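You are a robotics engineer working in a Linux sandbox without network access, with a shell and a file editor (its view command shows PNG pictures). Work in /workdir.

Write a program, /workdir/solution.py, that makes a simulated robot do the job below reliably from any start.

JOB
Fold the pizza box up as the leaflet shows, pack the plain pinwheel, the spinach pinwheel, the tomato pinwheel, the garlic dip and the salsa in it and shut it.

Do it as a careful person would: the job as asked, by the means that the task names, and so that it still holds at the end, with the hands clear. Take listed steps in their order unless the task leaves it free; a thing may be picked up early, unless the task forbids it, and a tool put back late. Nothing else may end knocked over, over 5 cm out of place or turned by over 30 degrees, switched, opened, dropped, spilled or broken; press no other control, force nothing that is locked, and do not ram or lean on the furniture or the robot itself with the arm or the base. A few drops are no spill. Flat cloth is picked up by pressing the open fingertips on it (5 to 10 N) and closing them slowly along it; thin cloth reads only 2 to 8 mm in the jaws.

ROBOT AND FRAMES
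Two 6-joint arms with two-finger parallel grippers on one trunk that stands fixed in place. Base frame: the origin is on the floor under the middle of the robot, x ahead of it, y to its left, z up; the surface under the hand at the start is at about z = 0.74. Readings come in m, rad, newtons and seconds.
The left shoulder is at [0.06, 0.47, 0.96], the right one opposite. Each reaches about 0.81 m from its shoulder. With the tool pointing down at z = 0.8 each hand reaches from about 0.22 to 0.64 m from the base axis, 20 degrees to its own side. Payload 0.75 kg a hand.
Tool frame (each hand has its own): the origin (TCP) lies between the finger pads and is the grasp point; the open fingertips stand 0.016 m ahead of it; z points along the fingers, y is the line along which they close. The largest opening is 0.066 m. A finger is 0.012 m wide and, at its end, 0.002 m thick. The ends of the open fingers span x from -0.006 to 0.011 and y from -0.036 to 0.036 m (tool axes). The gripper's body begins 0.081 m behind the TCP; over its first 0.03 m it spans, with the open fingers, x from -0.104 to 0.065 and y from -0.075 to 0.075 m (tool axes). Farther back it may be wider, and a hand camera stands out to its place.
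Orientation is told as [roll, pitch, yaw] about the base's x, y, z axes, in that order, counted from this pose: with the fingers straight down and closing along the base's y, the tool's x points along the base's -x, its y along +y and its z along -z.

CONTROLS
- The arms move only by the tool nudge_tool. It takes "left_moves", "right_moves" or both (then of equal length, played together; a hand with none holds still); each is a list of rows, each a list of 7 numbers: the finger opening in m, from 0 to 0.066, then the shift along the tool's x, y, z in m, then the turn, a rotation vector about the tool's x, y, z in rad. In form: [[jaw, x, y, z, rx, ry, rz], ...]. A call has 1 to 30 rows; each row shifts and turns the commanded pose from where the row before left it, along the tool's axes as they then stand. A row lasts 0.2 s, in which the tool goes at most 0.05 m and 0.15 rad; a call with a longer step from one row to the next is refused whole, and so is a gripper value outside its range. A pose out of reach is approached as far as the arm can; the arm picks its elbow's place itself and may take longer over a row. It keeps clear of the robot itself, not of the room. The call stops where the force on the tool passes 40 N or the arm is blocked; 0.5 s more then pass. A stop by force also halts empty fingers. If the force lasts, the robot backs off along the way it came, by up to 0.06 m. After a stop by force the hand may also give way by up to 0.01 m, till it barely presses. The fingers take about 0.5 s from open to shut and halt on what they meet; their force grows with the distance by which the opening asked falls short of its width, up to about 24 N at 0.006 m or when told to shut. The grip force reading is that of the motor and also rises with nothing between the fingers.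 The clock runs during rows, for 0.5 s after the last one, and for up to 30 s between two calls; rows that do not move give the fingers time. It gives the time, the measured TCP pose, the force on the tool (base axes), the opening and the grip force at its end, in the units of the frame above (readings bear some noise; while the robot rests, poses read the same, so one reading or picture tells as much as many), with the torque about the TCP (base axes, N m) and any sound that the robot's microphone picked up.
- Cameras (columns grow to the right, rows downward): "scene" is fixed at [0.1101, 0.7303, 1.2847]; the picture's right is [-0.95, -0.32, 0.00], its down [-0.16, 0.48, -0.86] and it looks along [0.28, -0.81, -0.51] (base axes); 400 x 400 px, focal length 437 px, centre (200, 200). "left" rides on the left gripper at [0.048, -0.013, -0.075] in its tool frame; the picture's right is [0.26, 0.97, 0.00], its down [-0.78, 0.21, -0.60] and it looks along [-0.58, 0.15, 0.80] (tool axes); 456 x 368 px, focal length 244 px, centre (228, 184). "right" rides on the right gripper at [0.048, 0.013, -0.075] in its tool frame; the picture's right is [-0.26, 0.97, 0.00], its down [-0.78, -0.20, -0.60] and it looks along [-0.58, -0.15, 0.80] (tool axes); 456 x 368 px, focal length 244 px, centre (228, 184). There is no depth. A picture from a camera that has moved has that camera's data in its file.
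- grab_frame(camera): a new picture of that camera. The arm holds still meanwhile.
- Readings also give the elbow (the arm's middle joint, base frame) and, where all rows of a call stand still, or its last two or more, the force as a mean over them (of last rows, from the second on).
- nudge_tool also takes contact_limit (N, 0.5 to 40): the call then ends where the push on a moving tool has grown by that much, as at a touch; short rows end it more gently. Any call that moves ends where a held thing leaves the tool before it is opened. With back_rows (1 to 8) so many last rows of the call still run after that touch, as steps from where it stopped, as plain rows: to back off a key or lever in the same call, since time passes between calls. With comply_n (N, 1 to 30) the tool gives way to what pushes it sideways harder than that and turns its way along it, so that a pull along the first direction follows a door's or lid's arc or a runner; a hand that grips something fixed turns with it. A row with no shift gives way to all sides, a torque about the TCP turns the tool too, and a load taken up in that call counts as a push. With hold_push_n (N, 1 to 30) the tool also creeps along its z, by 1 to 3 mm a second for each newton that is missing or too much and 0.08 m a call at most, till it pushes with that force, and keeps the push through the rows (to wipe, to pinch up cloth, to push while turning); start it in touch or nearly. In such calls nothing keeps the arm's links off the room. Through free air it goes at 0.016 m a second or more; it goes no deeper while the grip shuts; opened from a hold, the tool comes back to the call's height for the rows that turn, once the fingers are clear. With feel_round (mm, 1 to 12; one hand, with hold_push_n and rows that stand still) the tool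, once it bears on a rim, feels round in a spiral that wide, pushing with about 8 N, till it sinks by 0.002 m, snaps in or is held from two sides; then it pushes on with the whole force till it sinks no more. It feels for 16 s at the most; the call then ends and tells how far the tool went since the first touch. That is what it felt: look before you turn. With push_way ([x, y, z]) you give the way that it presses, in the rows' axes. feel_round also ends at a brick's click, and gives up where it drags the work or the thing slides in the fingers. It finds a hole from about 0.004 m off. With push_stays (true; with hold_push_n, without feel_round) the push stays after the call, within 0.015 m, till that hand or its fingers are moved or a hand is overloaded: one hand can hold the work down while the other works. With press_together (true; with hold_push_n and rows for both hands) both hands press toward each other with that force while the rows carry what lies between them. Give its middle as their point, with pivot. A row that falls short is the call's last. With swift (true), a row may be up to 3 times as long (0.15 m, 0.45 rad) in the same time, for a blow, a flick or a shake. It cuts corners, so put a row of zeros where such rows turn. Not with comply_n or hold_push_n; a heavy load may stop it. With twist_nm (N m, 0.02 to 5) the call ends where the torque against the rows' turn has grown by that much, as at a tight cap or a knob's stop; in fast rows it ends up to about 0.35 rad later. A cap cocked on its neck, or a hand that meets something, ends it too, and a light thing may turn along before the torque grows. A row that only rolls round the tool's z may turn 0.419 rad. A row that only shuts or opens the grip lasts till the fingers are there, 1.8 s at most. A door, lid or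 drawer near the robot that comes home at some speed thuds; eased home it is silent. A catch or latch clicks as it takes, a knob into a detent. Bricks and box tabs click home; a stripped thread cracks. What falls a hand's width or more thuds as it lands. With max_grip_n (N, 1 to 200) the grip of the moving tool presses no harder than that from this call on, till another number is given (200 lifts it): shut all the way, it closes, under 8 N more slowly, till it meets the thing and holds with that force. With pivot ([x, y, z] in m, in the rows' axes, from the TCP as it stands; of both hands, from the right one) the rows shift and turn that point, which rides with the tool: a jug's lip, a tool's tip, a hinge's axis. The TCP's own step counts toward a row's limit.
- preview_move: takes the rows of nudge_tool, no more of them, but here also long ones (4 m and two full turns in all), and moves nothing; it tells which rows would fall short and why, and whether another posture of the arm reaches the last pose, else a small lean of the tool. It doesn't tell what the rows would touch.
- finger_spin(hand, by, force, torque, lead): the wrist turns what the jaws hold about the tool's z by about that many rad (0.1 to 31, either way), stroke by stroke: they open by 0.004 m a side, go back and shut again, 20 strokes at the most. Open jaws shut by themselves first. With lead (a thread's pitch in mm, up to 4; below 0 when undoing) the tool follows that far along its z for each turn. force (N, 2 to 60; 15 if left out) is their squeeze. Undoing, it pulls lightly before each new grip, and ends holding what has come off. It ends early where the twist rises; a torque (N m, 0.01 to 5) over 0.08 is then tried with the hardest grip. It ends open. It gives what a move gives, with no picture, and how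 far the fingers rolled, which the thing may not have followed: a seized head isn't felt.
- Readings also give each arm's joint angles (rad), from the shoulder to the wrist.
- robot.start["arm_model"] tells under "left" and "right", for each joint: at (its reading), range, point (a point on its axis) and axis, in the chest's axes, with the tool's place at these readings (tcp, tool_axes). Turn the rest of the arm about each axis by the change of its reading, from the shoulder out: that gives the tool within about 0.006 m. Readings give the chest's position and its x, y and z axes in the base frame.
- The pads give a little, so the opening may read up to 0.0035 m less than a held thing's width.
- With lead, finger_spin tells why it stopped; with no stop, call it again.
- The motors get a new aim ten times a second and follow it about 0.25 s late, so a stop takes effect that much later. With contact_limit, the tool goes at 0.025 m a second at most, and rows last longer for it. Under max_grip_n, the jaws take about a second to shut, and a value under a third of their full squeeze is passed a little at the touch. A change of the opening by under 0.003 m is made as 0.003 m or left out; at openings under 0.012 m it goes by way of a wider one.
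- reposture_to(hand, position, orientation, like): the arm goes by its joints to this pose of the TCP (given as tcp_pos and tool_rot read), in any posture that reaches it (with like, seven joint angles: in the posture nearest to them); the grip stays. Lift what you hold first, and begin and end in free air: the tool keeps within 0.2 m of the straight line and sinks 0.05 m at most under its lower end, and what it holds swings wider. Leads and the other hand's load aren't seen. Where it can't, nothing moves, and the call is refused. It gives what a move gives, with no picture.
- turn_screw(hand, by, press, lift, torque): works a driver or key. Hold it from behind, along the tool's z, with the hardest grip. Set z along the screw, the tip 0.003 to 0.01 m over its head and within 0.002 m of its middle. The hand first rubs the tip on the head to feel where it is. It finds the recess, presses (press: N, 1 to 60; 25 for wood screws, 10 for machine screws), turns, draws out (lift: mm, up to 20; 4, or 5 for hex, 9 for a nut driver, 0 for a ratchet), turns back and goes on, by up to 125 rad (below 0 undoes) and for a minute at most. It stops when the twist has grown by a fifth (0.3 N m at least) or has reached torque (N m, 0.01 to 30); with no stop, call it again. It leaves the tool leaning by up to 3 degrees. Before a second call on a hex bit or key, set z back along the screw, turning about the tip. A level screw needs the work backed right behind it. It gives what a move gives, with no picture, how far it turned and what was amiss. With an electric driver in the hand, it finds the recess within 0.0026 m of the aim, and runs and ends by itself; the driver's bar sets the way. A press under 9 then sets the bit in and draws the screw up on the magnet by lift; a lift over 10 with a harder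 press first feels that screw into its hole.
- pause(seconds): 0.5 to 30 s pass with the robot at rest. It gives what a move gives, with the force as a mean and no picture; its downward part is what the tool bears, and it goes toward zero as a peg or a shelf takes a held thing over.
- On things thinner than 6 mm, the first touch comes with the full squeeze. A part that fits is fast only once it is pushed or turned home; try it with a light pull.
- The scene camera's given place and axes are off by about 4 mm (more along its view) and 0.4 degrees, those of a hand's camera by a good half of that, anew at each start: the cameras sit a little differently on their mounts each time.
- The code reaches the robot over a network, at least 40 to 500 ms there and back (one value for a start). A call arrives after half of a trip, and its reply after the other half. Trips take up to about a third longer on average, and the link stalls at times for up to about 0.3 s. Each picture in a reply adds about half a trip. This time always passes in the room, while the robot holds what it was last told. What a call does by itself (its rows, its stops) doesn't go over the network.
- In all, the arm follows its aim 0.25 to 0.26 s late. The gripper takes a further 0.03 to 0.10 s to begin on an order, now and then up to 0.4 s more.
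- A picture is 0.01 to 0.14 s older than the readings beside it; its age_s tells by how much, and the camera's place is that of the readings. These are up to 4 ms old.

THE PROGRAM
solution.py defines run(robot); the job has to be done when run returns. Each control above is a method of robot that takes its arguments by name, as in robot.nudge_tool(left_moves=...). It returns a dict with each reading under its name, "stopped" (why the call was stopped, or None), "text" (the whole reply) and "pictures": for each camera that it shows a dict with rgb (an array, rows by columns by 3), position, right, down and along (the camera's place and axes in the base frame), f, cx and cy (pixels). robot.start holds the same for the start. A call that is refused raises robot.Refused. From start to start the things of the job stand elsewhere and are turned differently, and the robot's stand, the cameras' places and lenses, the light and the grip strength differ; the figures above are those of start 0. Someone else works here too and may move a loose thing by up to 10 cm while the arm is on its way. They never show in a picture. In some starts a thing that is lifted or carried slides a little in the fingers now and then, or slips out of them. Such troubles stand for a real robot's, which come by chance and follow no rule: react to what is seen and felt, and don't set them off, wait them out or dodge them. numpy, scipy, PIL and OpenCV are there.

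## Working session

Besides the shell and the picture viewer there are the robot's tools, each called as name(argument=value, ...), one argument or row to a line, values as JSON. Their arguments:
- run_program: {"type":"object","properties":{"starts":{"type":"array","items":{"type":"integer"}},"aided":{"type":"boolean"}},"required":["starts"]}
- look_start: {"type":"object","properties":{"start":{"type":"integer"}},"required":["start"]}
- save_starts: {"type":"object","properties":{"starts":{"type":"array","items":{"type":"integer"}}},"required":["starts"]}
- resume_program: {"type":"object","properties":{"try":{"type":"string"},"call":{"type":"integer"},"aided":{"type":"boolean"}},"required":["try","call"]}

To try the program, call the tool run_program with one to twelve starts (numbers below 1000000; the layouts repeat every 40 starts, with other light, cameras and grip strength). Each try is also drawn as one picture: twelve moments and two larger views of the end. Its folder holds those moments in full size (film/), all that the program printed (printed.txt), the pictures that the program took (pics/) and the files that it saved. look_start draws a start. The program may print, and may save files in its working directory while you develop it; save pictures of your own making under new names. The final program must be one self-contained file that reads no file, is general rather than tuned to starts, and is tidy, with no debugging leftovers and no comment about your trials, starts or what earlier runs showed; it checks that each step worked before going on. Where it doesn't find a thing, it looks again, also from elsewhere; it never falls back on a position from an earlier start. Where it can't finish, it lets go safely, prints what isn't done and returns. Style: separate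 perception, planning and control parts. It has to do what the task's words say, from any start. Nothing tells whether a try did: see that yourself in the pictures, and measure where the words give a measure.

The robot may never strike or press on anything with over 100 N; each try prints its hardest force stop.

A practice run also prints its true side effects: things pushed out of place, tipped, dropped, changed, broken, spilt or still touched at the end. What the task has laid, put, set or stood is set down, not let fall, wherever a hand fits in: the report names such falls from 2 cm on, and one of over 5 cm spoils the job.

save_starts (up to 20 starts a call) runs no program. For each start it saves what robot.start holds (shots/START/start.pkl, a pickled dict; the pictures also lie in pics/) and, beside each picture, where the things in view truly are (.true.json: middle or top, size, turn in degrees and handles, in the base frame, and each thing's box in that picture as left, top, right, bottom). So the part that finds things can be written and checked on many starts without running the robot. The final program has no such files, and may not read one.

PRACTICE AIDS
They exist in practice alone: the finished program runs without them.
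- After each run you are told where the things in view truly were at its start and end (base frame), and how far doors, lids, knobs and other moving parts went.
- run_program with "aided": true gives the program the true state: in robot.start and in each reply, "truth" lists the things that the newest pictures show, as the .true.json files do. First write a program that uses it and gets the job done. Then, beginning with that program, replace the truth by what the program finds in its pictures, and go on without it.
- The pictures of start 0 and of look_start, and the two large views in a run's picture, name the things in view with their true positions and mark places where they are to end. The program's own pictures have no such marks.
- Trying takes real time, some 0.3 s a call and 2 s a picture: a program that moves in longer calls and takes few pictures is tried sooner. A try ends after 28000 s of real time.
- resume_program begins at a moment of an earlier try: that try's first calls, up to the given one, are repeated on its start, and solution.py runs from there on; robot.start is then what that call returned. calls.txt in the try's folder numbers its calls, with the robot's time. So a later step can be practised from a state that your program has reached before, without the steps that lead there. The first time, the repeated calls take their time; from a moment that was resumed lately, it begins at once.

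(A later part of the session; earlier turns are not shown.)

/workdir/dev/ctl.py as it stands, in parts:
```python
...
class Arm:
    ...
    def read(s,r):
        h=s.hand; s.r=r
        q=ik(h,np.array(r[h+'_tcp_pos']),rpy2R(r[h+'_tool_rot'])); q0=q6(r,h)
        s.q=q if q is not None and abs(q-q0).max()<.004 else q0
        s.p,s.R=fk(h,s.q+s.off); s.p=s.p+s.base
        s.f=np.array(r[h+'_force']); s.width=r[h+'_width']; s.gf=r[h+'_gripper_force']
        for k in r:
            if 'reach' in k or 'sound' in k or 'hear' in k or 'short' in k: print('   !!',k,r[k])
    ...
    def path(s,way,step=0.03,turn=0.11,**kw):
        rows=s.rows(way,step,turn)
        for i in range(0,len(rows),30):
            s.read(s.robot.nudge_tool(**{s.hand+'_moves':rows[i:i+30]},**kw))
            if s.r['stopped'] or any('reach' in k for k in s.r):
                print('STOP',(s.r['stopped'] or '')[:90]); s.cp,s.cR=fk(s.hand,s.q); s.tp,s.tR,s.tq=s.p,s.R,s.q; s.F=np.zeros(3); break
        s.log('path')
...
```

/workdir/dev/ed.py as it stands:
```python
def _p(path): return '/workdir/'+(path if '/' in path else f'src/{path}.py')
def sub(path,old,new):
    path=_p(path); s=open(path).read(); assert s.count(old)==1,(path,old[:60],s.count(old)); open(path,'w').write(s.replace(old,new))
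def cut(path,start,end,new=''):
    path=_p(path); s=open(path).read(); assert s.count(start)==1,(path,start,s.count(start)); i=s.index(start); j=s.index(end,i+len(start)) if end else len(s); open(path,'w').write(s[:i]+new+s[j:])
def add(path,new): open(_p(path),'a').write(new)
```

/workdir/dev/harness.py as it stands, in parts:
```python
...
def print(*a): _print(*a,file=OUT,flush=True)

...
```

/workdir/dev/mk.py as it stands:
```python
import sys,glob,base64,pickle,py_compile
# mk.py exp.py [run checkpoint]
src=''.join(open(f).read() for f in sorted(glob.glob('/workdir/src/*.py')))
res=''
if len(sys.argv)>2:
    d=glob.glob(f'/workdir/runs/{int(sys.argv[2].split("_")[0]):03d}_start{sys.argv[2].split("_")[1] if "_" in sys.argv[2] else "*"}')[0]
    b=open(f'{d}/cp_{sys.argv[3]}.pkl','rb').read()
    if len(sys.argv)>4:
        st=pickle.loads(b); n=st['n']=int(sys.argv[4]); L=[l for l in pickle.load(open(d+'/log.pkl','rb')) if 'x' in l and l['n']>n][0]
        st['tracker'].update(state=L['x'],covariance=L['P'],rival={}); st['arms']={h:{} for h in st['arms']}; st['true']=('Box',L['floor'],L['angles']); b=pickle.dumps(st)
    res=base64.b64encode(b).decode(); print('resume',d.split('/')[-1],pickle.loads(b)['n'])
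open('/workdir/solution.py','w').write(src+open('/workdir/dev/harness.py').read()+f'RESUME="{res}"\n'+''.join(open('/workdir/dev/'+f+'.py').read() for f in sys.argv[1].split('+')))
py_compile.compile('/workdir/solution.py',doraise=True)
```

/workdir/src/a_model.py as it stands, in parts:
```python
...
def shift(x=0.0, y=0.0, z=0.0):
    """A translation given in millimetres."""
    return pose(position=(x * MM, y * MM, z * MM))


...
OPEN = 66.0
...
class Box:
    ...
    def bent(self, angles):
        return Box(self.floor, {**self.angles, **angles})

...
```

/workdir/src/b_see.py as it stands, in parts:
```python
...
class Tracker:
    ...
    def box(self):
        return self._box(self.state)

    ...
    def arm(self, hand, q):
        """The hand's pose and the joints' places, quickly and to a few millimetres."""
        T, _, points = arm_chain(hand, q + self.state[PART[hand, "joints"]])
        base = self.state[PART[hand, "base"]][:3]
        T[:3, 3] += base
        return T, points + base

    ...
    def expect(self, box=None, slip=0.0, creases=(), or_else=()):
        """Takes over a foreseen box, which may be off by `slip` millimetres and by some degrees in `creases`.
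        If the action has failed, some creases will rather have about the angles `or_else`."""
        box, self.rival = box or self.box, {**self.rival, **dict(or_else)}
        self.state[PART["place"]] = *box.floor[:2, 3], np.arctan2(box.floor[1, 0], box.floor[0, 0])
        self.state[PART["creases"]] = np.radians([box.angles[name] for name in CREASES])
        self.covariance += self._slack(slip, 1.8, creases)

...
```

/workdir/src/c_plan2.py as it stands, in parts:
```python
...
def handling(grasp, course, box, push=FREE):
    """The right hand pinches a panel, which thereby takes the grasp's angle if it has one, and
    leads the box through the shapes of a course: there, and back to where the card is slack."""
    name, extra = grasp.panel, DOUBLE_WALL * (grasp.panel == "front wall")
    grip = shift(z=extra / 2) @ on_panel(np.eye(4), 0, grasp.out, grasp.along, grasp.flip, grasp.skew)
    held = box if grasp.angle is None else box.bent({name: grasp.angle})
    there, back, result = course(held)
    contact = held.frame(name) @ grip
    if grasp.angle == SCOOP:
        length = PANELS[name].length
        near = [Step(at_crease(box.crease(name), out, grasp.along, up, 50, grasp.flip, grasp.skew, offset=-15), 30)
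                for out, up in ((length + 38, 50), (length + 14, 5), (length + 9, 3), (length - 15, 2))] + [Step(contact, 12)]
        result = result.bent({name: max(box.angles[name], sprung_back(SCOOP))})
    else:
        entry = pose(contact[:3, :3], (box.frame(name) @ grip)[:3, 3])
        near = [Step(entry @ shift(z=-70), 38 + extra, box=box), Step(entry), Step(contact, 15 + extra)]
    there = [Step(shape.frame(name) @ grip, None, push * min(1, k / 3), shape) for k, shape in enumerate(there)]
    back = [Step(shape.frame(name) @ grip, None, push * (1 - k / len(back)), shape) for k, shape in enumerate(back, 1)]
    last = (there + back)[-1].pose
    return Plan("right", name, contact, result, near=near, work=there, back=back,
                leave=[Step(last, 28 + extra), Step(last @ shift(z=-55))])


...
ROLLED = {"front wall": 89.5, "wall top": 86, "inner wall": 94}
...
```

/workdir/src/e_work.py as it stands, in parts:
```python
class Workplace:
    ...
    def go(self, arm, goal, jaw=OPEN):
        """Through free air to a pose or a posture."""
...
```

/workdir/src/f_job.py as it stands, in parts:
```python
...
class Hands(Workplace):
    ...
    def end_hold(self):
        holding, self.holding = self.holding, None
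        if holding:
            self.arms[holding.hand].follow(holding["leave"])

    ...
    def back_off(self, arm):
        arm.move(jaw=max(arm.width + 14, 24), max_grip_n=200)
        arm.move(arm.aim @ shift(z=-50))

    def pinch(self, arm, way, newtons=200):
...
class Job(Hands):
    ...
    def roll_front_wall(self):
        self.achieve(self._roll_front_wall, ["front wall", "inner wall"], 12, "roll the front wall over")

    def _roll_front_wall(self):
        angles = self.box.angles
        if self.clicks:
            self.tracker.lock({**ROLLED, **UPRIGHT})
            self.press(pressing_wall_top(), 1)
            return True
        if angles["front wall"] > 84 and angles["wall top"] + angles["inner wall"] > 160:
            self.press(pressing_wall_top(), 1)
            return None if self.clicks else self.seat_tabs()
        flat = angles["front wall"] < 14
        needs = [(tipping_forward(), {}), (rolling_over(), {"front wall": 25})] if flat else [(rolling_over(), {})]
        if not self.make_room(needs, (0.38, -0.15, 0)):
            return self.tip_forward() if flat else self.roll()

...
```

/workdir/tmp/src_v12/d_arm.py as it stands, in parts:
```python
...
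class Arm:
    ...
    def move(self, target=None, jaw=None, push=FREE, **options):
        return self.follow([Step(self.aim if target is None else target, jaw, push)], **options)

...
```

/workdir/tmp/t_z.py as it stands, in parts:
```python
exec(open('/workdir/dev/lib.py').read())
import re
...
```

```bash
cd /workdir && python3 - <<'E'
import sys; sys.path.insert(0,'/workdir/dev')
from ed import *
sub('f_job','''        arm.move(jaw=max(arm.width + 14, 24), max_grip_n=200)
        arm.move(arm.aim @ shift(z=-50))
''','''        """Opens the fingers and draws the hand back. If it is caught, the other hand lets the box go."""
        for _ in range(3):
            arm.move(jaw=np.clip(arm.width + 14, 24, OPEN), max_grip_n=200)
            if arm.move(arm.aim @ shift(z=-50)):
                return
            self.end_hold()
''')
sub('f_job','''["front wall", "inner wall"], 12,''','''["front wall", "inner wall"], 20,''')
sub('f_job','''        if angles["front wall"] > 84 and angles["wall top"] + angles["inner wall"] > 160:
            self.press''','''        if angles["front wall"] > 80:      # nothing but its tabs can keep it so upright
            self.tracker.expect(self.box.bent(ROLLED), 2, {"wall top": 6, "inner wall": 6})
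            self.press''')
sub('c_plan2','((length + 38, 50), (length + 14, 5), (length + 9, 3), (length - 15, 2))','((length + 38, 50), (length + 14, 7), (length + 9, 5), (length - 15, 4.5))')
E
grep -h "== handling\[(\(far\|near\) back ear, 40" runs/07[56]_*/out.txt | grep -o "[FN]BE=[0-9-]*" | sed 's/.*=//' | sort -n | uniq -c | tr '\n' ';'; echo; cat tmp/t_ob.py | head -40; grep -n "STOP.*limit" runs/076_*/out.txt | cut -c1-160
```

```text
     27 -3;      3 14;      6 15;      5 16;      3 17;      5 18;      8 19;      7 20;      6 21;      3 22;      6 23;      6 24;      2 25;
import sys,glob,pickle,re,numpy as np
for d in sorted(x for r in sys.argv[1:] for x in glob.glob(f'/workdir/runs/{r}_start*')):
    try: L=pickle.load(open(d+'/log.pkl','rb'))
    except Exception: continue
    lines=[x for x in open(d+'/out.txt').read().split('\n') if ' == ' in x or 'DONE' in x]; o=[]
    for l,nx in zip(lines,lines[1:]):
        m=re.search(r'\((far|near) side, (33|29), .*bend',l)
        if not m: continue
        key=m[1][0].upper()+'S='; M=[x for x in L if x['kind']=='move' and x['hand']=='right' and int(l.split()[0])<x['n']<=int(nx.split()[0]) and x['w']<12]
        o.append('%s%s>%s w%s g%.0f'%(key[0],re.search(key+r'(\d+)',l)[1],re.search(key+r'(\d+)',nx)[1],'/'.join('%.1f'%x['w'] for x in M[:2]),M[0]['g'] if M else 0))
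    print(d[-12:].replace('_start','_').split('/')[-1],' | '.join(o))
runs/076_start161/out.txt:21:   STOP 200 stopped in row 8 (right hand): the force on the tool passed its limit at 58 N (the readings are from after the stop); t
runs/076_start161/out.txt:24:   STOP 210 stopped in row 8 (right hand): the force on the tool passed its limit at 52 N (the readings are from after the stop); t
runs/076_start163/out.txt:29:   STOP 291 stopped in row 3 (left hand): the force on the tool passed its limit at 40 N (the readings are from after the stop); th
runs/076_start163/out.txt:42:   STOP 368 stopped in row 1 (left hand): the force on the tool passed its limit at 40 N (the readings are from after the stop); th
runs/076_start174/out.txt:16:   STOP 149 stopped in row 5 (right hand): the force on the tool passed its limit at 40 N (the readings are from after the stop); t
runs/076_start177/out.txt:11:   STOP 89 stopped in row 3 (right hand): the force on the tool passed its limit at 40 N (the readings are from after the stop); th
runs/076_start20/out.txt:13:   STOP 105 stopped in row 7 (right hand): the force on the tool passed its limit at 40 N (the readings are from after the stop); th
runs/076_start25/out.txt:42:   STOP 350 stopped in row 14 (left hand): the force on the tool passed its limit at 40 N (the readings are from after the stop); th
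```

```bash
cd /workdir && for s in 161:21 174:16 177:11 20:13 25:42; do f=runs/076_start${s%:*}/out.txt; n=${s#*:}; echo "--- $s"; sed -n "$((n-1)),$((n+2))p" $f | cut -c1-190; done; python3 tmp/t_ob.py 075 076
```

```text
--- 161:21
197 == handling[(near back ear, 40, -4, 1, -12, 47), bend]  spare 14 t=556 [400 -203 4.0d] FS=84 FBE=-3 NBE=17
   STOP 200 stopped in row 8 (right hand): the force on the tool passed its limit at 58 N (the readings are from after the stop); th
fold the near side up: the right hand was stopped; trying again
207 == handling[(near back ear, 40, -4, 1, -12, 47), bend]  spare 14 t=577 [400 -204 4.0d] FS=84 FBE=-3 NBE=16
--- 174:16
145 == squeeze_up[near side, 1, 0]  spare 14 t=342 [413 -187 -5.3d] FS=84 FFE=-7 FBE=-3 NS=30 NBE=20
   STOP 149 stopped in row 5 (right hand): the force on the tool passed its limit at 40 N (the readings are from after the stop); th
fold the near side up: the right hand was stopped; trying again
156 == squeeze_up[near side, 1, 0]  spare 14 t=367 [414 -187 -5.6d] FS=84 FFE=-7 FBE=-3 NS=30 NBE=20
--- 177:11
82 == edge_lift[far side, 1, 0]  spare 14 t=194 [368 -44 -21.7d] FS=21 FBE=24
   STOP 89 stopped in row 3 (right hand): the force on the tool passed its limit at 40 N (the readings are from after the stop); th
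fold the far side up: the right hand was stopped; trying again
94 == squeeze_up[far side, 1, 0]  spare 14 t=222 [354 -39 -22.6d] FS=30 FBE=24
--- 20:13
101 == squeeze_up[near side, 1, 0]  spare 14 t=245 [436 -157 -9.6d] NS=32 NBE=25
   STOP 105 stopped in row 7 (right hand): the force on the tool passed its limit at 40 N (the readings are from after the stop); th
fold the near side up: the right hand was stopped; trying again
110 == squeeze_up[near side, 1, 0]  spare 14 t=265 [439 -157 -10.2d] NS=32 NBE=24
--- 25:42
   !! 350 heard click, click
   STOP 350 stopped in row 14 (left hand): the force on the tool passed its limit at 40 N (the readings are from after the stop); th
roll the front wall over: the left hand was stopped; trying again
365 == hold_down[(0, 98, 52), 0, -90, 66.0]  spare 14 t=886 [366 -156 -0.9d] FW=90 WT=82 IW=97 FS=89 FFE=90 FBE=-2 NS=89 NFE=90 NBE=-3
075_121 F58>86 w2.2/2.5 g32 | N57>84 w5.0/2.2 g34
075_123 F63>85 w1.9/2.7 g33 | N58>84 w3.8/2.7 g33
075_124 N57>84 w5.6/2.9 g25 | F58>80 w4.0/7.4 g25 | F80>85 w2.0/2.9 g25
075_126 F62>85 w1.9/2.9 g30 | N58>84 w5.1/2.6 g31
075_127 F58>75 w2.2/6.1 g33 | F75>84 w1.9/2.9 g33 | N57>84 w5.1/2.6 g33
075_128 N58>84 w4.6/2.7 g33 | F57>57 w3.1/5.7 g33 | F57>85 w2.9/6.2 g33
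075_130 F63>85 w1.9/3.0 g28 | N60>84 w4.1/2.7 g28
075_131 F61>85 w3.5/3.2 g21 | N57>84 w5.9/7.3 g21
075_134 F58>86 w3.6/2.8 g30 | N58>84 w5.6/2.4 g31
075_135 F63>85 w1.9/2.9 g30 | N57>84 w5.4/6.1 g30
075_137 F62>84 w1.9/2.8 g33 | N57>68 w5.0/6.2 g33 | N68>84 w1.9/2.5 g33
075_139 F58>58 w3.3/5.6 g33 | F58>86 w2.2/2.6 g33 | N58>84 w4.4/2.6 g33
076_161 F58>58 w4.6/11.2 g20 | F58>47 w5.0/0.0 g19 | F47>73 w4.0/11.0 g20 | F73>84 w2.1/3.4 g20 | N57>67 w6.1/7.7 g20 | N67>83 w3.0/3.0 g20
076_163 F63>86 w2.3/3.1 g22 | N57>84 w5.9/2.7 g22
076_174 F60>85 w2.0/2.9 g31 | N58>84 w4.9/2.5 g31
076_177 F60>85 w2.1/2.7 g29 | N58>84 w5.1/2.4 g29
076_20 N61>84 w4.4/2.7 g33 | F58>86 w2.0/2.7 g33
076_21 N57>66 w4.7/5.9 g28 | N66>84 w3.4/2.7 g28 | F59>83 w2.9/5.2 g28
076_22 F58>63 w3.4/6.8 g28 | F63>84 w1.9/3.0 g28 | N58>84 w5.7/2.7 g28
076_23 F59>84 w2.3/2.7 g26 | N57>83 w5.6/6.7 g26
076_24 N58>84 w5.2/2.7 g29 | F58>86 w2.2/2.7 g30
076_25 F59>86 w2.1/2.7 g32 | N58>84 w4.9/2.7 g32
076_26 N58>84 w2.2/2.6 g33 | F59>85 w1.9/2.6 g33
076_27 N57>83 w4.9/2.7 g33 | F58>86 w2.3/2.7 g34
```

```bash
cd /workdir; cat src/*.py > tmp/final.py; python3 - <<'E'
import ast,re
s=open('/workdir/tmp/final.py').read(); t=ast.parse(s)
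names=set()
for n in ast.walk(t):
    if isinstance(n,(ast.FunctionDef,ast.ClassDef)): names.add(n.name)
for n in t.body:
    if isinstance(n,ast.Assign):
        for x in ast.walk(n.targets[0]):
            if isinstance(x,ast.Name): names.add(x.id)
    if isinstance(n,(ast.Import,ast.ImportFrom)):
        for a in n.names: names.add(a.asname or a.name)
for n in ast.walk(t):
    if isinstance(n,ast.Attribute) and isinstance(n.ctx,ast.Store): names.add(n.attr)
print([n for n in sorted(names) if len(re.findall(r'\b'+re.escape(n)+r'\b',s))<2])
print(max(map(len,s.split('\n'))), sum(len(l)>130 for l in s.split('\n')), len(s.split('\n')))
print([l for l in s.split('\n') if 'print(' in l or 'open(' in l or 'truth' in l])
E
cat src/a_model.py
```

```text
['__getitem__', 'run']
139 4 2523
['                print(f"{goal}: {trouble}; trying again")', '            print("Done:", stages.pop(0)[0])', '        print(f"Stopped: {trouble}. Not done: {\'; \'.join(name for name, _ in stages)}.")']
"""Fold a pizza box from its flat blank, pack five things in it and shut it.

Parts of this file: models (arm, gripper, box), perception, control, planning, and the job.
Poses are 4 x 4 matrices in metres; a hand's pose is that of the point midway between its
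fingertips. Places on the box are given in millimetres and angles in degrees.
"""
import itertools
import re
from collections import Counter, deque, namedtuple
from contextlib import contextmanager, suppress
from functools import partial

import cv2
import numpy as np
from scipy.optimize import linear_sum_assignment
from scipy.sparse.csgraph import dijkstra
from scipy.spatial.transform import Rotation

# ======================================================================================
# MODELS
# ======================================================================================

MM = 0.001
TABLE = 0.74
X, Y, Z = np.eye(3)


def pose(rotation=np.eye(3), position=(0, 0, 0)):
    T = np.zeros((4, 4))
    T[:3, :3], T[:3, 3], T[3, 3] = rotation, position, 1
    return T


def shift(x=0.0, y=0.0, z=0.0):
    """A translation given in millimetres."""
    return pose(position=(x * MM, y * MM, z * MM))


def spin(vector):
    """The rotation matrix of a rotation vector."""
    return cv2.Rodrigues(np.asarray(vector, float))[0]


def turn(axis, degrees):
    return pose(spin(axis * np.radians(degrees)))


def rotation_vector(R):
    return Rotation.from_matrix(R[:3, :3]).as_rotvec()


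def inverse(T):
    return pose(T[:3, :3].T, -T[:3, :3].T @ T[:3, 3])


def apply(T, points):
    return np.asarray(points) @ T[:3, :3].T + T[:3, 3]


def blend(A, B, k):
    return pose(A[:3, :3] @ spin(k * rotation_vector(A[:3, :3].T @ B[:3, :3])),
                A[:3, 3] + k * (B[:3, 3] - A[:3, 3]))


def apart(A, B):
    """How far two poses are from each other, with a turn counted as the way of a point 0.15 m out."""
    return np.hypot(np.linalg.norm((A - B)[:3, 3]), 0.15 * np.linalg.norm(rotation_vector(inverse(A) @ B)))


def steps(first, last, most):
    """Values from just after `first` to `last`, at most `most` apart."""
    return np.linspace(first, last, max(1, int(np.ceil(abs(last - first) / most))) + 1)[1:]


# ---- the arms ------------------------------------------------------------------------

SIGN = {"left": -1, "right": 1}
OTHER = {"left": "right", "right": "left"}
SHOULDER = {"left": np.array([0.06, 0.47, 0.96]), "right": np.array([0.06, -0.47, 0.96])}
UPPER_ARM, FOREARM, HAND = np.array([0.05955, 0.0, 0.3]), 0.3, 0.2157
JOINT_RANGE = np.array([[-3.05, -1.815, 0.035, -3.05, -1.83, -3.05], [3.05, 1.222, 3.107, 3.05, 2.2, 3.05]])
WRIST_TO_TOOL = np.array([[0, 0, 1], [0, 1, 0], [-1, 0, 0.0]])
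DOWN = pose(np.diag([-1.0, 1.0, -1.0]))
TIP_TO_TCP = shift(z=-16)
OPEN = 66.0


def read_pose(reply, hand):
    """A hand's pose as the robot reads it."""
    turned = Rotation.from_euler("xyz", reply[hand + "_tool_rot"]).as_matrix()
    return pose(turned, reply[hand + "_tcp_pos"]) @ DOWN @ inverse(TIP_TO_TCP)


def arm_chain(hand, q):
    """The hand's pose, the joints' axes and a point on each axis."""
    s, shoulder = SIGN[hand], SHOULDER[hand]
    waist = spin(Z * s * q[0])
    elbow = shoulder + waist @ spin(Y * q[1]) @ UPPER_ARM
    fore = waist @ spin(Y * (q[1] + q[2] - np.pi / 2))
    wrist = elbow + fore[:, 0] * FOREARM
    rolled = fore @ spin(X * s * q[3])
    last = rolled @ spin(Y * q[4]) @ spin(X * s * q[5])
    axes = np.array([s * Z, waist[:, 1], waist[:, 1], s * fore[:, 0], rolled[:, 1], s * last[:, 0]])
    points = np.array([shoulder, shoulder, elbow, elbow, wrist, wrist])
    return pose(last @ WRIST_TO_TOOL, wrist + last[:, 0] * HAND), axes, points


def arm_joints(hand, T, like=None):
    """The joint angles for a hand pose, elbow up; None if it is too far.
    With `like`, the wrist takes the posture nearest to those angles."""
    s = SIGN[hand]
    w = T[:3, 3] - T[:3, 2] * HAND - SHOULDER[hand]
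    upper, far = np.linalg.norm(UPPER_ARM), np.linalg.norm(w)
    if not 0.02 < far < upper + FOREARM - 1e-4:
        return None
    yaw, bend = np.arctan2(w[1], w[0]), np.arctan2(UPPER_ARM[0], UPPER_ARM[2])
    lift = np.arccos((upper ** 2 + far ** 2 - FOREARM ** 2) / (2 * upper * far))
    q1 = np.pi / 2 - np.arcsin(w[2] / far) - lift - bend
    q2 = np.pi + bend - np.arccos((upper ** 2 + FOREARM ** 2 - far ** 2) / (2 * upper * FOREARM))
    M = (spin(Z * yaw) @ spin(Y * (q1 + q2 - np.pi / 2))).T @ T[:3, :3] @ WRIST_TO_TOOL.T
    q = np.array([s * yaw, q1, q2, s * np.arctan2(M[1, 0], -M[2, 0]),
                  np.arccos(np.clip(M[0, 0], -1, 1)), s * np.arctan2(M[0, 1], M[0, 2])])
    if like is None:
        return q
    both = [like + (p - like + np.pi) % (2 * np.pi) - np.pi for p in (q, other_wrist(q))]
    return min(both, key=lambda p: np.abs(p - like).sum())


def other_wrist(q):
    """The same hand pose with the forearm rolled half a turn."""
    return (q * [1, 1, 1, 1, -1, 1] + [0, 0, 0, np.pi, 0, np.pi] + np.pi) % (2 * np.pi) - np.pi


def joint_margin(q):
    return min((q - JOINT_RANGE[0]).min(), (JOINT_RANGE[1] - q).min())


def gravity_torques(hand, q):
    T, axes, points = arm_chain(hand, q)
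    torque = np.zeros(6)
    for mass, centre, joints in ((0.8, (points[1] + points[2]) / 2, 2), (0.6, (points[2] + points[4]) / 2, 4),
                                 (0.8, points[4] + T[:3, 2] * 0.08, 6)):
        lever = centre - points[:joints]
        torque[:joints] += 9.81 * mass * (axes[:joints, 1] * lever[:, 0] - axes[:joints, 0] * lever[:, 1])
    return torque


# ---- the box -------------------------------------------------------------------------
# The blank's own frame lies in the middle of the floor, halfway through the card:
# u points to the far side, v to the front wall.

CARD = 2.6
SIDES = {"far": 1, "near": -1}
WINGS = "far wing", "near wing"


class Panel:
    """A stiff piece of the blank. Its frame sits on its crease: x runs out over the panel,
    y along the crease, and z out of the face that ends up inside the box."""

    def __init__(self, parent, crease, heading, outline):
        self.parent = parent
        self.flat = shift(*crease) @ turn(Z, heading)
        self.outline = apply(inverse(self.flat), np.c_[outline, np.zeros(len(outline))] * MM)
        x, y = self.outline[:, 0], self.outline[:, 1]
        if (x * np.roll(y, -1) - y * np.roll(x, -1)).sum() < 0:
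            self.outline = self.outline[::-1]
        self.length = x.max() / MM


def _panels():
    def both(half):
        return half + [(-u, v) for u, v in half[::-1]]

    panels = {
        "floor": Panel(None, (0, 0), 0, both([(96.5, -101.6), (96.5, 101.6)])),
        "front wall": Panel("floor", (0, 101.6), 90, both([(98, 101.6), (98, 150.5)])),
        "wall top": Panel("front wall", (0, 150.5), 90, both([(96, 150.5), (96, 157.4)])),
        "inner wall": Panel("wall top", (0, 157.4), 90, both(
            [(94.5, 157.4), (92, 203), (71, 203), (68, 206), (37, 206), (34, 203)])),
        "back wall": Panel("floor", (0, -101.6), -90, both([(96.5, -101.6), (96.5, -150.8)])),
        "lid": Panel("back wall", (0, -150.8), -90, both([(92.2, -150.8), (92.2, -343.5)])),
        "flap": Panel("lid", (0, -343.5), -90, both([(86, -343.5), (75, -383.5)])),
    }
    for side, s in SIDES.items():
        def sided(points):
            return [(s * u, v) for u, v in points]

        panels[side + " side"] = Panel("floor", (s * 96.5, 0), 90 - 90 * s, sided(
            [(96.5, -98.2), (145.5, -98.2), (145.5, 98.2), (96.5, 98.2)]))
        panels[side + " front ear"] = Panel(side + " side", (s * 122, 98.2), 90, sided(
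            [(100, 98.2), (143.5, 98.2), (143.5, 138), (134, 156.4), (100, 156.4)]))
        panels[side + " back ear"] = Panel(side + " side", (s * 122, -98.2), -90, sided(
            [(100, -98.2), (143.5, -98.2), (143.5, -138), (134, -156.4), (100, -156.4)]))
        panels[side + " wing"] = Panel("lid", (s * 92.2, -250), 90 - 90 * s, sided(
            [(92.2, -157), (103.5, -161.5), (114, -171.5), (122.3, -185), (131.1, -201), (131.1, -322), (92.2, -337)]))
    return panels


PANELS = _panels()
CREASES = list(PANELS)[1:]
HINGES = {name: inverse(PANELS[PANELS[name].parent].flat) @ PANELS[name].flat for name in CREASES}


def lineage(name):
    """A panel and the panels that carry it."""
    return [name] + lineage(PANELS[name].parent) if name else []


class Box:
    """The place of the box's floor and the angles of its creases."""

    def __init__(self, floor, angles):
        self.floor, self.angles, self._frames = floor, dict(angles), {"floor": floor}

    def bent(self, angles):
        return Box(self.floor, {**self.angles, **angles})

    def placed(self, floor):
        return Box(floor, self.angles)

    def frame(self, name):
        if name not in self._frames:
            self._frames[name] = self.crease(name) @ turn(Y, -self.angles[name])
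        return self._frames[name]

    def frames(self):
        return {name: self.frame(name) for name in PANELS}

    def crease(self, name):
        """The frame that a panel would have if it lay flat with the one that carries it."""
        return self.frame(PANELS[name].parent) @ HINGES[name]


def on_table(x, y, yaw):
    return pose(spin(Z * yaw), (x, y, TABLE + CARD * MM / 2))


# ---- the other things ----------------------------------------------------------------

LEAFLET_LEAN, LEAFLET = turn(Y, 28.6), np.array([0, 415, 301])
TRAY, TRAY_FLOOR, TRAY_RIM = np.array([270, 170, 12]), 4, 9
GOODS = "plain pinwheel", "spinach pinwheel", "tomato pinwheel", "garlic dip", "salsa"
RADIUS, HEIGHT = 24.8, 20      # each of them is such a disc
HELD = np.array([3.5, 0, -6])  # the place in the hand's frame where the pads hold one
```

```bash
cd /workdir && (timeout 560 python3 dev/sim.py 3,1,17,14 0 2>&1 | tail -8 | cut -c1-220)
```

```text
3/0 [381 -163 11] A [390 -220 5] lift far back ear:5 lift far side:5 sq:5 B [360 -220 -5] C [350 -170 -0] roll:7 D E [375 -100 0] F G H 24s
1/0 [378 -132 -1] A [390 -200 -0] B [360 -220 -5] C [380 -150 -0] D E [375 -100 0] F G H 16s
17/0 [364 -60 -23] A [390 -200 -0] B [360 -220 -5] C [380 -150 -0] D E [375 -100 0] F G H 16s
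14/0 [361 -160 2] A [390 -200 0] B [360 -220 -5] C [380 -150 -0] D E [375 -100 0] F G H 22s
```

```bash
cd /workdir && rm -rf tmp/src_v13 && cp -r src tmp/src_v13 && python3 dev/mk.py h5 && df -h /workdir | tail -1
```

```text
/dev/vda        252G   11G   71G  13% /
```

run_program(
  starts=[200,201,202,203,204,205,207,209,212,213,216,218],
  aided=true,
)

```text
start 200: the program ran to its end; ended at 1883 s after 769 calls; force stops 1, the hardest at 40 N; side effects: none; picture: runs/077_start200/film.png
truly, at the start (base frame, m): pizza box middle [0.331, -0.102, 0.741], turned -175.0 degrees; plain pinwheel middle [0.568, 0.243, 0.754], turned -93.0 degrees; pizza box inside top [0.331, -0.103, 0.743], turned -175.0 degrees; spinach pinwheel middle [0.483, 0.247, 0.754], turned -23.0 degrees; tomato pinwheel middle [0.398, 0.252, 0.754], turned 47.0 degrees; garlic dip middle [0.524, 0.163, 0.754], turned 87.0 degrees; salsa middle [0.434, 0.168, 0.754], turned 87.0 degrees; pizza box front wall middle [0.321, 0.024, 0.741], turned to -0.0 degrees (shut 90.0, open 0.0); pizza box wall top middle [0.319, 0.052, 0.741], turned to -0.0 degrees (shut 90.0, open 0.0); small orange t-shirt middle [0.422, 0.468, 0.772], its own corners (two of the hem, then the upper outer ends) [[0.501, 0.473, 0.741], [0.429, 0.465, 0.741], [0.372, 0.567, 0.741], [0.477, 0.392, 0.741]], the middle of its top edge [0.338, 0.491, 0.745], 20% lying open; pizza box left side middle [0.452, -0.092, 0.741], turned to 0.0 degrees (shut 90.0, open 0.0); pizza box left front ear middle [0.442, 0.035, 0.741], turned to -0.0 degrees (shut 90.0, open 0.0); pizza box inner wall middle [0.317, 0.079, 0.741], turned to 0.0 degrees (shut 90.0, open 0.0); pizza box right side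 middle [0.211, -0.111, 0.741], turned to 0.0 degrees (shut 90.0, open 0.0); pizza box right front ear middle [0.2, 0.016, 0.741], turned to -0.0 degrees (shut 90.0, open 0.0); pizza box back wall middle [0.341, -0.227, 0.741], turned to -0.0 degrees (shut 90.0, open 0.0)
truly, at the end (base frame, m): pizza box middle [0.383, -0.122, 0.741], turned -177.0 degrees; plain pinwheel middle [0.425, -0.154, 0.753], turned 155.0 degrees; pizza box inside top [0.383, -0.124, 0.743], turned -177.0 degrees; spinach pinwheel middle [0.346, -0.165, 0.753], turned -164.0 degrees; tomato pinwheel middle [0.383, -0.115, 0.753], turned -81.0 degrees; garlic dip middle [0.422, -0.071, 0.753], turned 63.0 degrees; salsa middle [0.342, -0.076, 0.753], turned 85.0 degrees; small orange t-shirt middle [0.422, 0.468, 0.772], its own corners (two of the hem, then the upper outer ends) [[0.501, 0.473, 0.741], [0.429, 0.465, 0.741], [0.372, 0.567, 0.741], [0.477, 0.392, 0.741]], the middle of its top edge [0.338, 0.491, 0.745], 20% lying open; pizza box right back ear middle [0.319, -0.224, 0.766], turned to 89.5 degrees (shut 90.0, open 0.0); pizza box back wall middle [0.388, -0.224, 0.766], turned to 89.0 degrees (shut 90.0, open 0.0)
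truly, parts that move: pizza box front wall turns from 90 (shut) to 0 (open) degrees: -0 at the start, -0 to 92.7 on the way, 89.4 at the end; pizza box wall top turns from 90 (shut) to 0 (open) degrees: -0 at the start, -0 to 97.3 on the way, 91.5 at the end; pizza box left side turns from 90 (shut) to 0 (open) degrees: 0 at the start, -0.1 to 144.8 on the way, 89.6 at the end; pizza box left front ear turns from 90 (shut) to 0 (open) degrees: -0 at the start, -20 to 144.7 on the way, 89.6 at the end; pizza box inner wall turns from 90 (shut) to 0 (open) degrees: 0 at the start, 0 to 109.1 on the way, 87.7 at the end; pizza box right side turns from 90 (shut) to 0 (open) degrees: 0 at the start, -0.1 to 143.6 on the way, 89.6 at the end; pizza box right front ear turns from 90 (shut) to 0 (open) degrees: -0 at the start, -16.9 to 143.8 on the way, 89.6 at the end; pizza box back wall turns from 90 (shut) to 0 (open) degrees: -0 at the start, -6.8 to 90.5 on the way, 89 at the end

start 201: the program ran to its end; ended at 1555 s after 642 calls; force stops 0; side effects: none; picture: runs/077_start201/film.png
truly, at the start (base frame, m): pizza box middle [0.378, -0.132, 0.741], turned 179.0 degrees; plain pinwheel middle [0.498, 0.265, 0.754], turned -84.0 degrees; pizza box inside top [0.378, -0.134, 0.743], turned 179.0 degrees; spinach pinwheel middle [0.413, 0.257, 0.754], turned -14.0 degrees; tomato pinwheel middle [0.328, 0.249, 0.754], turned 56.0 degrees; garlic dip middle [0.466, 0.18, 0.754], turned 96.0 degrees; salsa middle [0.376, 0.171, 0.754], turned 96.0 degrees; black serving tray middle [0.417, 0.216, 0.746], turned 96.0 degrees; pizza box right front ear middle [0.26, -0.002, 0.741], turned to -0.0 degrees (shut 90.0, open 0.0);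 pizza box right side middle [0.257, -0.129, 0.741], turned to 0.0 degrees (shut 90.0, open 0.0); pizza box front wall middle [0.381, -0.006, 0.741], turned to -0.0 degrees (shut 90.0, open 0.0); pizza box wall top middle [0.381, 0.022, 0.741], turned to -0.0 degrees (shut 90.0, open 0.0); pizza box inner wall middle [0.382, 0.049, 0.741], turned to 0.0 degrees (shut 90.0, open 0.0); small orange t-shirt middle [0.422, 0.468, 0.772], its own corners (two of the hem, then the upper outer ends) [[0.501, 0.473, 0.741], [0.429, 0.465, 0.741], [0.373, 0.567, 0.741], [0.477, 0.391, 0.741]], the middle of its top edge [0.338, 0.491, 0.745], 20% lying open; pizza box right back ear middle [0.254, -0.255, 0.741], turned to 0.0 degrees (shut 90.0, open 0.0); pizza box back wall middle [0.375, -0.258, 0.741], turned to -0.0 degrees (shut 90.0, open 0.0)
truly, at the end (base frame, m): pizza box middle [0.388, -0.109, 0.741], turned -171.0 degrees; plain pinwheel middle [0.428, -0.137, 0.753], turned 167.0 degrees; pizza box inside top [0.388, -0.11, 0.743], turned -171.0 degrees; spinach pinwheel middle [0.352, -0.154, 0.753], turned -147.0 degrees; tomato pinwheel middle [0.384, -0.103, 0.753], turned -69.0 degrees; garlic dip middle [0.415, -0.058, 0.753], turned 75.0 degrees; salsa middle [0.338, -0.068, 0.753], turned 102.0 degrees; small orange t-shirt middle [0.422, 0.468, 0.772], its own corners (two of the hem, then the upper outer ends) [[0.501, 0.473, 0.741], [0.429, 0.465, 0.741], [0.373, 0.567, 0.741], [0.477, 0.391, 0.741]], the middle of its top edge [0.338, 0.491, 0.745], 20% lying open; pizza box right back ear middle [0.336, -0.217, 0.766], turned to 89.6 degrees (shut 90.0, open 0.0)
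truly, parts that move: pizza box right front ear turns from 90 (shut) to 0 (open) degrees: -0 at the start, -13.4 to 146.1 on the way, 89.6 at the end; pizza box right side turns from 90 (shut) to 0 (open) degrees: 0 at the start, -0.3 to 142.4 on the way, 89.5 at the end; pizza box front wall turns from 90 (shut) to 0 (open) degrees: -0 at the start, -0.1 to 92.8 on the way, 89.4 at the end; pizza box wall top turns from 90 (shut) to 0 (open) degrees: -0 at the start, -0 to 96.9 on the way, 92.5 at the end; pizza box inner wall turns from 90 (shut) to 0 (open) degrees: 0 at the start, -0.1 to 110.1 on the way, 86.6 at the end; pizza box right back ear turns from 90 (shut) to 0 (open) degrees: 0 at the start, -15.9 to 144.2 on the way, 89.6 at the end; pizza box back wall turns from 90 (shut) to 0 (open) degrees: -0 at the start, -2.9 to 90.5 on the way, 87.9 at the end; pizza box left front ear turns from 90 (shut) to 0 (open) degrees: -0 at the start, -18.2 to 139.8 on the way, 89.6 at the end

start 202: the program ran to its end; ended at 1727 s after 696 calls; force stops 0; side effects: none; picture: runs/077_start202/film.png
truly, at the start (base frame, m): pizza box middle [0.357, -0.082, 0.741], turned -173.0 degrees; plain pinwheel middle [0.402, 0.22, 0.754], turned 67.0 degrees; pizza box inside top [0.358, -0.084, 0.743], turned -173.0 degrees; spinach pinwheel middle [0.48, 0.187, 0.754], turned 137.0 degrees; tomato pinwheel middle [0.559, 0.155, 0.754], turned -153.0 degrees; garlic dip middle [0.47, 0.28, 0.754], turned -113.0 degrees; salsa middle [0.553, 0.246, 0.754], turned -113.0 degrees; pizza box front wall middle [0.342, 0.043, 0.741], turned to -0.0 degrees (shut 90.0, open 0.0); pizza box wall top middle [0.339, 0.071, 0.741], turned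 to -0.0 degrees (shut 90.0, open 0.0); pizza box inner wall middle [0.336, 0.098, 0.741], turned to 0.0 degrees (shut 90.0, open 0.0); pizza box right side middle [0.237, -0.097, 0.741], turned to 0.0 degrees (shut 90.0, open 0.0); pizza box left side middle [0.478, -0.068, 0.741], turned to 0.0 degrees (shut 90.0, open 0.0); pizza box left front ear middle [0.462, 0.059, 0.741], turned to -0.0 degrees (shut 90.0, open 0.0); pizza box back wall middle [0.373, -0.208, 0.741], turned to -0.0 degrees (shut 90.0, open 0.0); pizza box right back ear middle [0.252, -0.221, 0.741], turned to 0.0 degrees (shut 90.0, open 0.0); pizza box left back ear middle [0.493, -0.193, 0.741], turned to 0.0 degrees (shut 90.0, open 0.0)
truly, at the end (base frame, m): pizza box middle [0.39, -0.112, 0.741], turned -171.0 degrees; plain pinwheel middle [0.433, -0.138, 0.753], turned -29.0 degrees; pizza box inside top [0.39, -0.114, 0.743], turned -171.0 degrees; spinach pinwheel middle [0.356, -0.157, 0.753], turned 6.0 degrees; tomato pinwheel middle [0.386, -0.108, 0.753], turned -144.0 degrees; garlic dip middle [0.419, -0.063, 0.753], turned 139.0 degrees; salsa middle [0.343, -0.073, 0.753], turned 133.0 degrees; small orange t-shirt middle [0.422, 0.468, 0.772], its own corners (two of the hem, then the upper outer ends) [[0.501, 0.473, 0.741], [0.429, 0.465, 0.741], [0.372, 0.567, 0.741], [0.477, 0.392, 0.741]], the middle of its top edge [0.338, 0.491, 0.745], 20% lying open; pizza box right back ear middle [0.338, -0.22, 0.766], turned to 89.7 degrees (shut 90.0, open 0.0); pizza box back wall middle [0.407, -0.214, 0.766], turned to 87.9 degrees (shut 90.0, open 0.0)
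truly, parts that move: pizza box front wall turns from 90 (shut) to 0 (open) degrees: -0 at the start, -0 to 92.8 on the way, 89.4 at the end; pizza box wall top turns from 90 (shut) to 0 (open) degrees: -0 at the start, -0.2 to 97.2 on the way, 92.2 at the end; pizza box inner wall turns from 90 (shut) to 0 (open) degrees: 0 at the start, 0 to 108.1 on the way, 86.9 at the end; pizza box right side turns from 90 (shut) to 0 (open) degrees: 0 at the start, -0.6 to 144 on the way, 89.6 at the end; pizza box left side turns from 90 (shut) to 0 (open) degrees: 0 at the start, -0.1 to 145.3 on the way, 89.6 at the end; pizza box left front ear turns from 90 (shut) to 0 (open) degrees: -0 at the start, -21.3 to 145.2 on the way, 89.6 at the end; pizza box back wall turns from 90 (shut) to 0 (open) degrees: -0 at the start, -2.9 to 90.5 on the way, 87.9 at the end; pizza box right back ear turns from 90 (shut) to 0 (open) degrees: 0 at the start, -20.1 to 135.2 on the way, 89.7 at the end

start 203: the program ran to its end; ended at 1860 s after 691 calls; force stops 0; side effects: none; picture: runs/077_start203/film.png
truly, at the start (base frame, m): pizza box middle [0.381, -0.163, 0.741], turned -169.0 degrees; plain pinwheel middle [0.525, 0.194, 0.754], turned -84.0 degrees; pizza box inside top [0.382, -0.165, 0.743], turned -169.0 degrees; spinach pinwheel middle [0.44, 0.184, 0.754], turned -14.0 degrees; tomato pinwheel middle [0.356, 0.175, 0.754], turned 56.0 degrees; garlic dip middle [0.494, 0.108, 0.754], turned 96.0 degrees; salsa middle [0.404, 0.098, 0.754], turned 96.0 degrees; black serving tray middle [0.445, 0.144, 0.746], turned 96.0 degrees; small orange t-shirt middle [0.422, 0.418, 0.772], its own corners (two of the hem, then the upper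 outer ends) [[0.501, 0.423, 0.741], [0.429, 0.415, 0.741], [0.373, 0.517, 0.741], [0.477, 0.341, 0.741]], the middle of its top edge [0.338, 0.441, 0.745], 20% lying open; pizza box front wall middle [0.357, -0.039, 0.741], turned to -0.0 degrees (shut 90.0, open 0.0); pizza box right side middle [0.263, -0.186, 0.741], turned to 0.0 degrees (shut 90.0, open 0.0); pizza box wall top middle [0.352, -0.012, 0.741], turned to -0.0 degrees (shut 90.0, open 0.0); pizza box inner wall middle [0.346, 0.015, 0.741], turned to 0.0 degrees (shut 90.0, open 0.0); pizza box left side middle [0.5, -0.139, 0.741], turned to 0.0 degrees (shut 90.0, open 0.0); pizza box left front ear middle [0.475, -0.014, 0.741], turned to -0.0 degrees (shut 90.0, open 0.0); pizza box back wall middle [0.406, -0.287, 0.741], turned to -0.0 degrees (shut 90.0, open 0.0)
truly, at the end (base frame, m): pizza box middle [0.373, -0.096, 0.741], turned -179.0 degrees; plain pinwheel middle [0.412, -0.13, 0.753], turned -93.0 degrees; pizza box inside top [0.373, -0.098, 0.743], turned -179.0 degrees; spinach pinwheel middle [0.336, -0.137, 0.753], turned -146.0 degrees; tomato pinwheel middle [0.371, -0.092, 0.753], turned -39.0 degrees; garlic dip middle [0.409, -0.052, 0.753], turned 75.0 degrees; salsa middle [0.332, -0.052, 0.753], turned 78.0 degrees; small orange t-shirt middle [0.422, 0.418, 0.772], its own corners (two of the hem, then the upper outer ends) [[0.501, 0.423, 0.741], [0.429, 0.415, 0.741], [0.373, 0.517, 0.741], [0.477, 0.341, 0.741]], the middle of its top edge [0.338, 0.441, 0.745], 20% lying open; pizza box right back ear middle [0.306, -0.196, 0.766], turned to 89.5 degrees (shut 90.0, open 0.0)
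truly, parts that move: pizza box front wall turns from 90 (shut) to 0 (open) degrees: -0 at the start, -0 to 93 on the way, 89.4 at the end; pizza box right side turns from 90 (shut) to 0 (open) degrees: 0 at the start, -0.1 to 143.6 on the way, 89.6 at the end; pizza box wall top turns from 90 (shut) to 0 (open) degrees: -0 at the start, -0 to 93.7 on the way, 90.4 at the end; pizza box inner wall turns from 90 (shut) to 0 (open) degrees: 0 at the start, 0 to 104.3 on the way, 88.7 at the end; pizza box left side turns from 90 (shut) to 0 (open) degrees: 0 at the start, -0.2 to 145.1 on the way, 89.6 at the end; pizza box left front ear turns from 90 (shut) to 0 (open) degrees: -0 at the start, -20.8 to 139.8 on the way, 89.6 at the end; pizza box back wall turns from 90 (shut) to 0 (open) degrees: -0 at the start, -3 to 90.5 on the way, 88.3 at the end; pizza box right back ear turns from 90 (shut) to 0 (open) degrees: 0 at the start, -18.9 to 145.2 on the way, 89.5 at the end

start 204: the program ran to its end; ended at 1643 s after 644 calls; force stops 0; side effects: none; picture: runs/077_start204/film.png
truly, at the start (base frame, m): pizza box middle [0.362, -0.012, 0.741], turned -179.0 degrees; plain pinwheel middle [0.312, 0.239, 0.754], turned 93.0 degrees; pizza box inside top [0.362, -0.014, 0.743], turned -179.0 degrees; spinach pinwheel middle [0.397, 0.243, 0.754], turned 163.0 degrees; tomato pinwheel middle [0.482, 0.247, 0.754], turned -127.0 degrees; garlic dip middle [0.348, 0.323, 0.754], turned -87.0 degrees; salsa middle [0.438, 0.327, 0.754], turned -87.0 degrees; black serving tray middle [0.395, 0.284, 0.746], turned -87.0 degrees; pizza box inner wall middle [0.359, 0.169, 0.741], turned to 0.0 degrees (shut 90.0, open 0.0); pizza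 box right side middle [0.241, -0.015, 0.741], turned to 0.0 degrees (shut 90.0, open 0.0); pizza box wall top middle [0.36, 0.142, 0.741], turned to -0.0 degrees (shut 90.0, open 0.0); pizza box front wall middle [0.36, 0.114, 0.741], turned to -0.0 degrees (shut 90.0, open 0.0); pizza box right front ear middle [0.239, 0.113, 0.741], turned to -0.0 degrees (shut 90.0, open 0.0); pizza box right back ear middle [0.244, -0.14, 0.741], turned to 0.0 degrees (shut 90.0, open 0.0); pizza box back wall middle [0.365, -0.139, 0.741], turned to -0.0 degrees (shut 90.0, open 0.0); pizza box left front ear middle [0.481, 0.117, 0.741], turned to -0.0 degrees (shut 90.0, open 0.0)
truly, at the end (base frame, m): pizza box middle [0.381, -0.103, 0.741], turned -179.0 degrees; plain pinwheel middle [0.417, -0.134, 0.753], turned 152.0 degrees; pizza box inside top [0.381, -0.104, 0.743], turned -179.0 degrees; spinach pinwheel middle [0.341, -0.14, 0.753], turned 155.0 degrees; tomato pinwheel middle [0.374, -0.097, 0.753], turned -137.0 degrees; garlic dip middle [0.418, -0.056, 0.753], turned -117.0 degrees; salsa middle [0.339, -0.054, 0.753], turned 130.0 degrees; small orange t-shirt middle [0.422, 0.568, 0.772], its own corners (two of the hem, then the upper outer ends) [[0.501, 0.573, 0.741], [0.429, 0.565, 0.741], [0.373, 0.667, 0.741], [0.477, 0.491, 0.741]], the middle of its top edge [0.338, 0.591, 0.745], 20% lying open; black serving tray middle [0.395, 0.284, 0.746], turned -87.0 degrees; pizza box right back ear middle [0.313, -0.202, 0.766], turned to 89.5 degrees (shut 90.0, open 0.0); pizza box back wall middle [0.382, -0.205, 0.766], turned to 88.7 degrees (shut 90.0, open 0.0)
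truly, parts that move: pizza box inner wall turns from 90 (shut) to 0 (open) degrees: 0 at the start, 0 to 105 on the way, 85.6 at the end; pizza box right side turns from 90 (shut) to 0 (open) degrees: 0 at the start, -0.1 to 144.1 on the way, 89.7 at the end; pizza box wall top turns from 90 (shut) to 0 (open) degrees: -0 at the start, -0 to 96.4 on the way, 93.6 at the end; pizza box front wall turns from 90 (shut) to 0 (open) degrees: -0 at the start, -0 to 92.6 on the way, 89.4 at the end; pizza box right front ear turns from 90 (shut) to 0 (open) degrees: -0 at the start, -18.1 to 146.9 on the way, 89.6 at the end; pizza box right back ear turns from 90 (shut) to 0 (open) degrees: 0 at the start, -19.8 to 144.1 on the way, 89.5 at the end; pizza box back wall turns from 90 (shut) to 0 (open) degrees: -0 at the start, -2.9 to 90.5 on the way, 88.7 at the end; pizza box left front ear turns from 90 (shut) to 0 (open) degrees: -0 at the start, -20 to 146.1 on the way, 89.6 at the end

start 205: the program ran to its end; ended at 1816 s after 671 calls; force stops 0; side effects: none; picture: runs/077_start205/film.png
truly, at the start (base frame, m): pizza box middle [0.441, -0.214, 0.741], turned -163.0 degrees; plain pinwheel middle [0.486, 0.132, 0.754], turned 80.0 degrees; pizza box inside top [0.442, -0.216, 0.743], turned -163.0 degrees; spinach pinwheel middle [0.57, 0.118, 0.754], turned 150.0 degrees; tomato pinwheel middle [0.654, 0.104, 0.754], turned -140.0 degrees; garlic dip middle [0.539, 0.207, 0.754], turned -100.0 degrees; salsa middle [0.628, 0.191, 0.754], turned -100.0 degrees; pizza box right front ear middle [0.288, -0.127, 0.741], turned to -0.0 degrees (shut 90.0, open 0.0); pizza box right side middle [0.325, -0.249, 0.741], turned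 to 0.0 degrees (shut 90.0, open 0.0); pizza box front wall middle [0.405, -0.093, 0.741], turned to -0.0 degrees (shut 90.0, open 0.0); pizza box wall top middle [0.397, -0.067, 0.741], turned to -0.0 degrees (shut 90.0, open 0.0); pizza box inner wall middle [0.389, -0.04, 0.741], turned to 0.0 degrees (shut 90.0, open 0.0); pizza box right back ear middle [0.362, -0.369, 0.741], turned to 0.0 degrees (shut 90.0, open 0.0); pizza box left front ear middle [0.52, -0.057, 0.741], turned to -0.0 degrees (shut 90.0, open 0.0); pizza box back wall middle [0.478, -0.335, 0.741], turned to -0.0 degrees (shut 90.0, open 0.0); pizza box left side middle [0.557, -0.179, 0.741], turned to 0.0 degrees (shut 90.0, open 0.0)
truly, at the end (base frame, m): pizza box middle [0.377, -0.099, 0.741], turned -180.0 degrees; plain pinwheel middle [0.417, -0.128, 0.753], turned 86.0 degrees; pizza box inside top [0.377, -0.1, 0.743], turned -180.0 degrees; spinach pinwheel middle [0.333, -0.138, 0.753], turned 119.0 degrees; tomato pinwheel middle [0.369, -0.098, 0.753], turned -167.0 degrees; garlic dip middle [0.415, -0.054, 0.753], turned 132.0 degrees; salsa middle [0.335, -0.049, 0.753], turned -114.0 degrees; small orange t-shirt middle [0.522, 0.418, 0.772], its own corners (two of the hem, then the upper outer ends) [[0.601, 0.423, 0.741], [0.529, 0.415, 0.741], [0.473, 0.517, 0.741], [0.577, 0.341, 0.741]], the middle of its top edge [0.438, 0.441, 0.745], 20% lying open; pizza box right back ear middle [0.309, -0.197, 0.766], turned to 89.4 degrees (shut 90.0, open 0.0)
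truly, parts that move: pizza box right front ear turns from 90 (shut) to 0 (open) degrees: -0 at the start, -12.2 to 145.8 on the way, 89.6 at the end; pizza box right side turns from 90 (shut) to 0 (open) degrees: 0 at the start, -0.1 to 141.8 on the way, 89.6 at the end; pizza box front wall turns from 90 (shut) to 0 (open) degrees: -0 at the start, -0 to 93.1 on the way, 89.4 at the end; pizza box wall top turns from 90 (shut) to 0 (open) degrees: -0 at the start, -0 to 96.5 on the way, 91.8 at the end; pizza box inner wall turns from 90 (shut) to 0 (open) degrees: 0 at the start, 0 to 107.6 on the way, 87.4 at the end; pizza box right back ear turns from 90 (shut) to 0 (open) degrees: 0 at the start, -14.4 to 137.4 on the way, 89.4 at the end; pizza box left front ear turns from 90 (shut) to 0 (open) degrees: -0 at the start, -15.2 to 142.8 on the way, 89.6 at the end; pizza box back wall turns from 90 (shut) to 0 (open) degrees: -0 at the start, -8.5 to 90.5 on the way, 87.6 at the end

start 207: the program ran to its end; ended at 1689 s after 635 calls; force stops 0; side effects: none; picture: runs/077_start207/film.png
truly, at the start (base frame, m): pizza box middle [0.391, -0.166, 0.741], turned -171.0 degrees; plain pinwheel middle [0.412, 0.098, 0.754], turned 103.0 degrees; pizza box inside top [0.392, -0.167, 0.743], turned -171.0 degrees; spinach pinwheel middle [0.494, 0.117, 0.754], turned 173.0 degrees; tomato pinwheel middle [0.577, 0.137, 0.754], turned -117.0 degrees; garlic dip middle [0.432, 0.187, 0.754], turned -77.0 degrees; salsa middle [0.519, 0.207, 0.754], turned -77.0 degrees; pizza box right front ear middle [0.253, -0.057, 0.741], turned to -0.0 degrees (shut 90.0, open 0.0); pizza box right side middle [0.272, -0.184, 0.741],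 turned to 0.0 degrees (shut 90.0, open 0.0); pizza box front wall middle [0.373, -0.041, 0.741], turned to -0.0 degrees (shut 90.0, open 0.0); pizza box wall top middle [0.369, -0.013, 0.741], turned to -0.0 degrees (shut 90.0, open 0.0); pizza box inner wall middle [0.365, 0.014, 0.741], turned to 0.0 degrees (shut 90.0, open 0.0); black serving tray middle [0.485, 0.157, 0.746], turned -77.0 degrees; small orange t-shirt middle [0.472, 0.418, 0.772], its own corners (two of the hem, then the upper outer ends) [[0.551, 0.423, 0.741], [0.479, 0.415, 0.741], [0.422, 0.517, 0.741], [0.527, 0.342, 0.741]], the middle of its top edge [0.388, 0.441, 0.745], 20% lying open; pizza box right back ear middle [0.29, -0.308, 0.741], turned to 0.0 degrees (shut 90.0, open 0.0); pizza box left front ear middle [0.492, -0.022, 0.741], turned to -0.0 degrees (shut 90.0, open 0.0)
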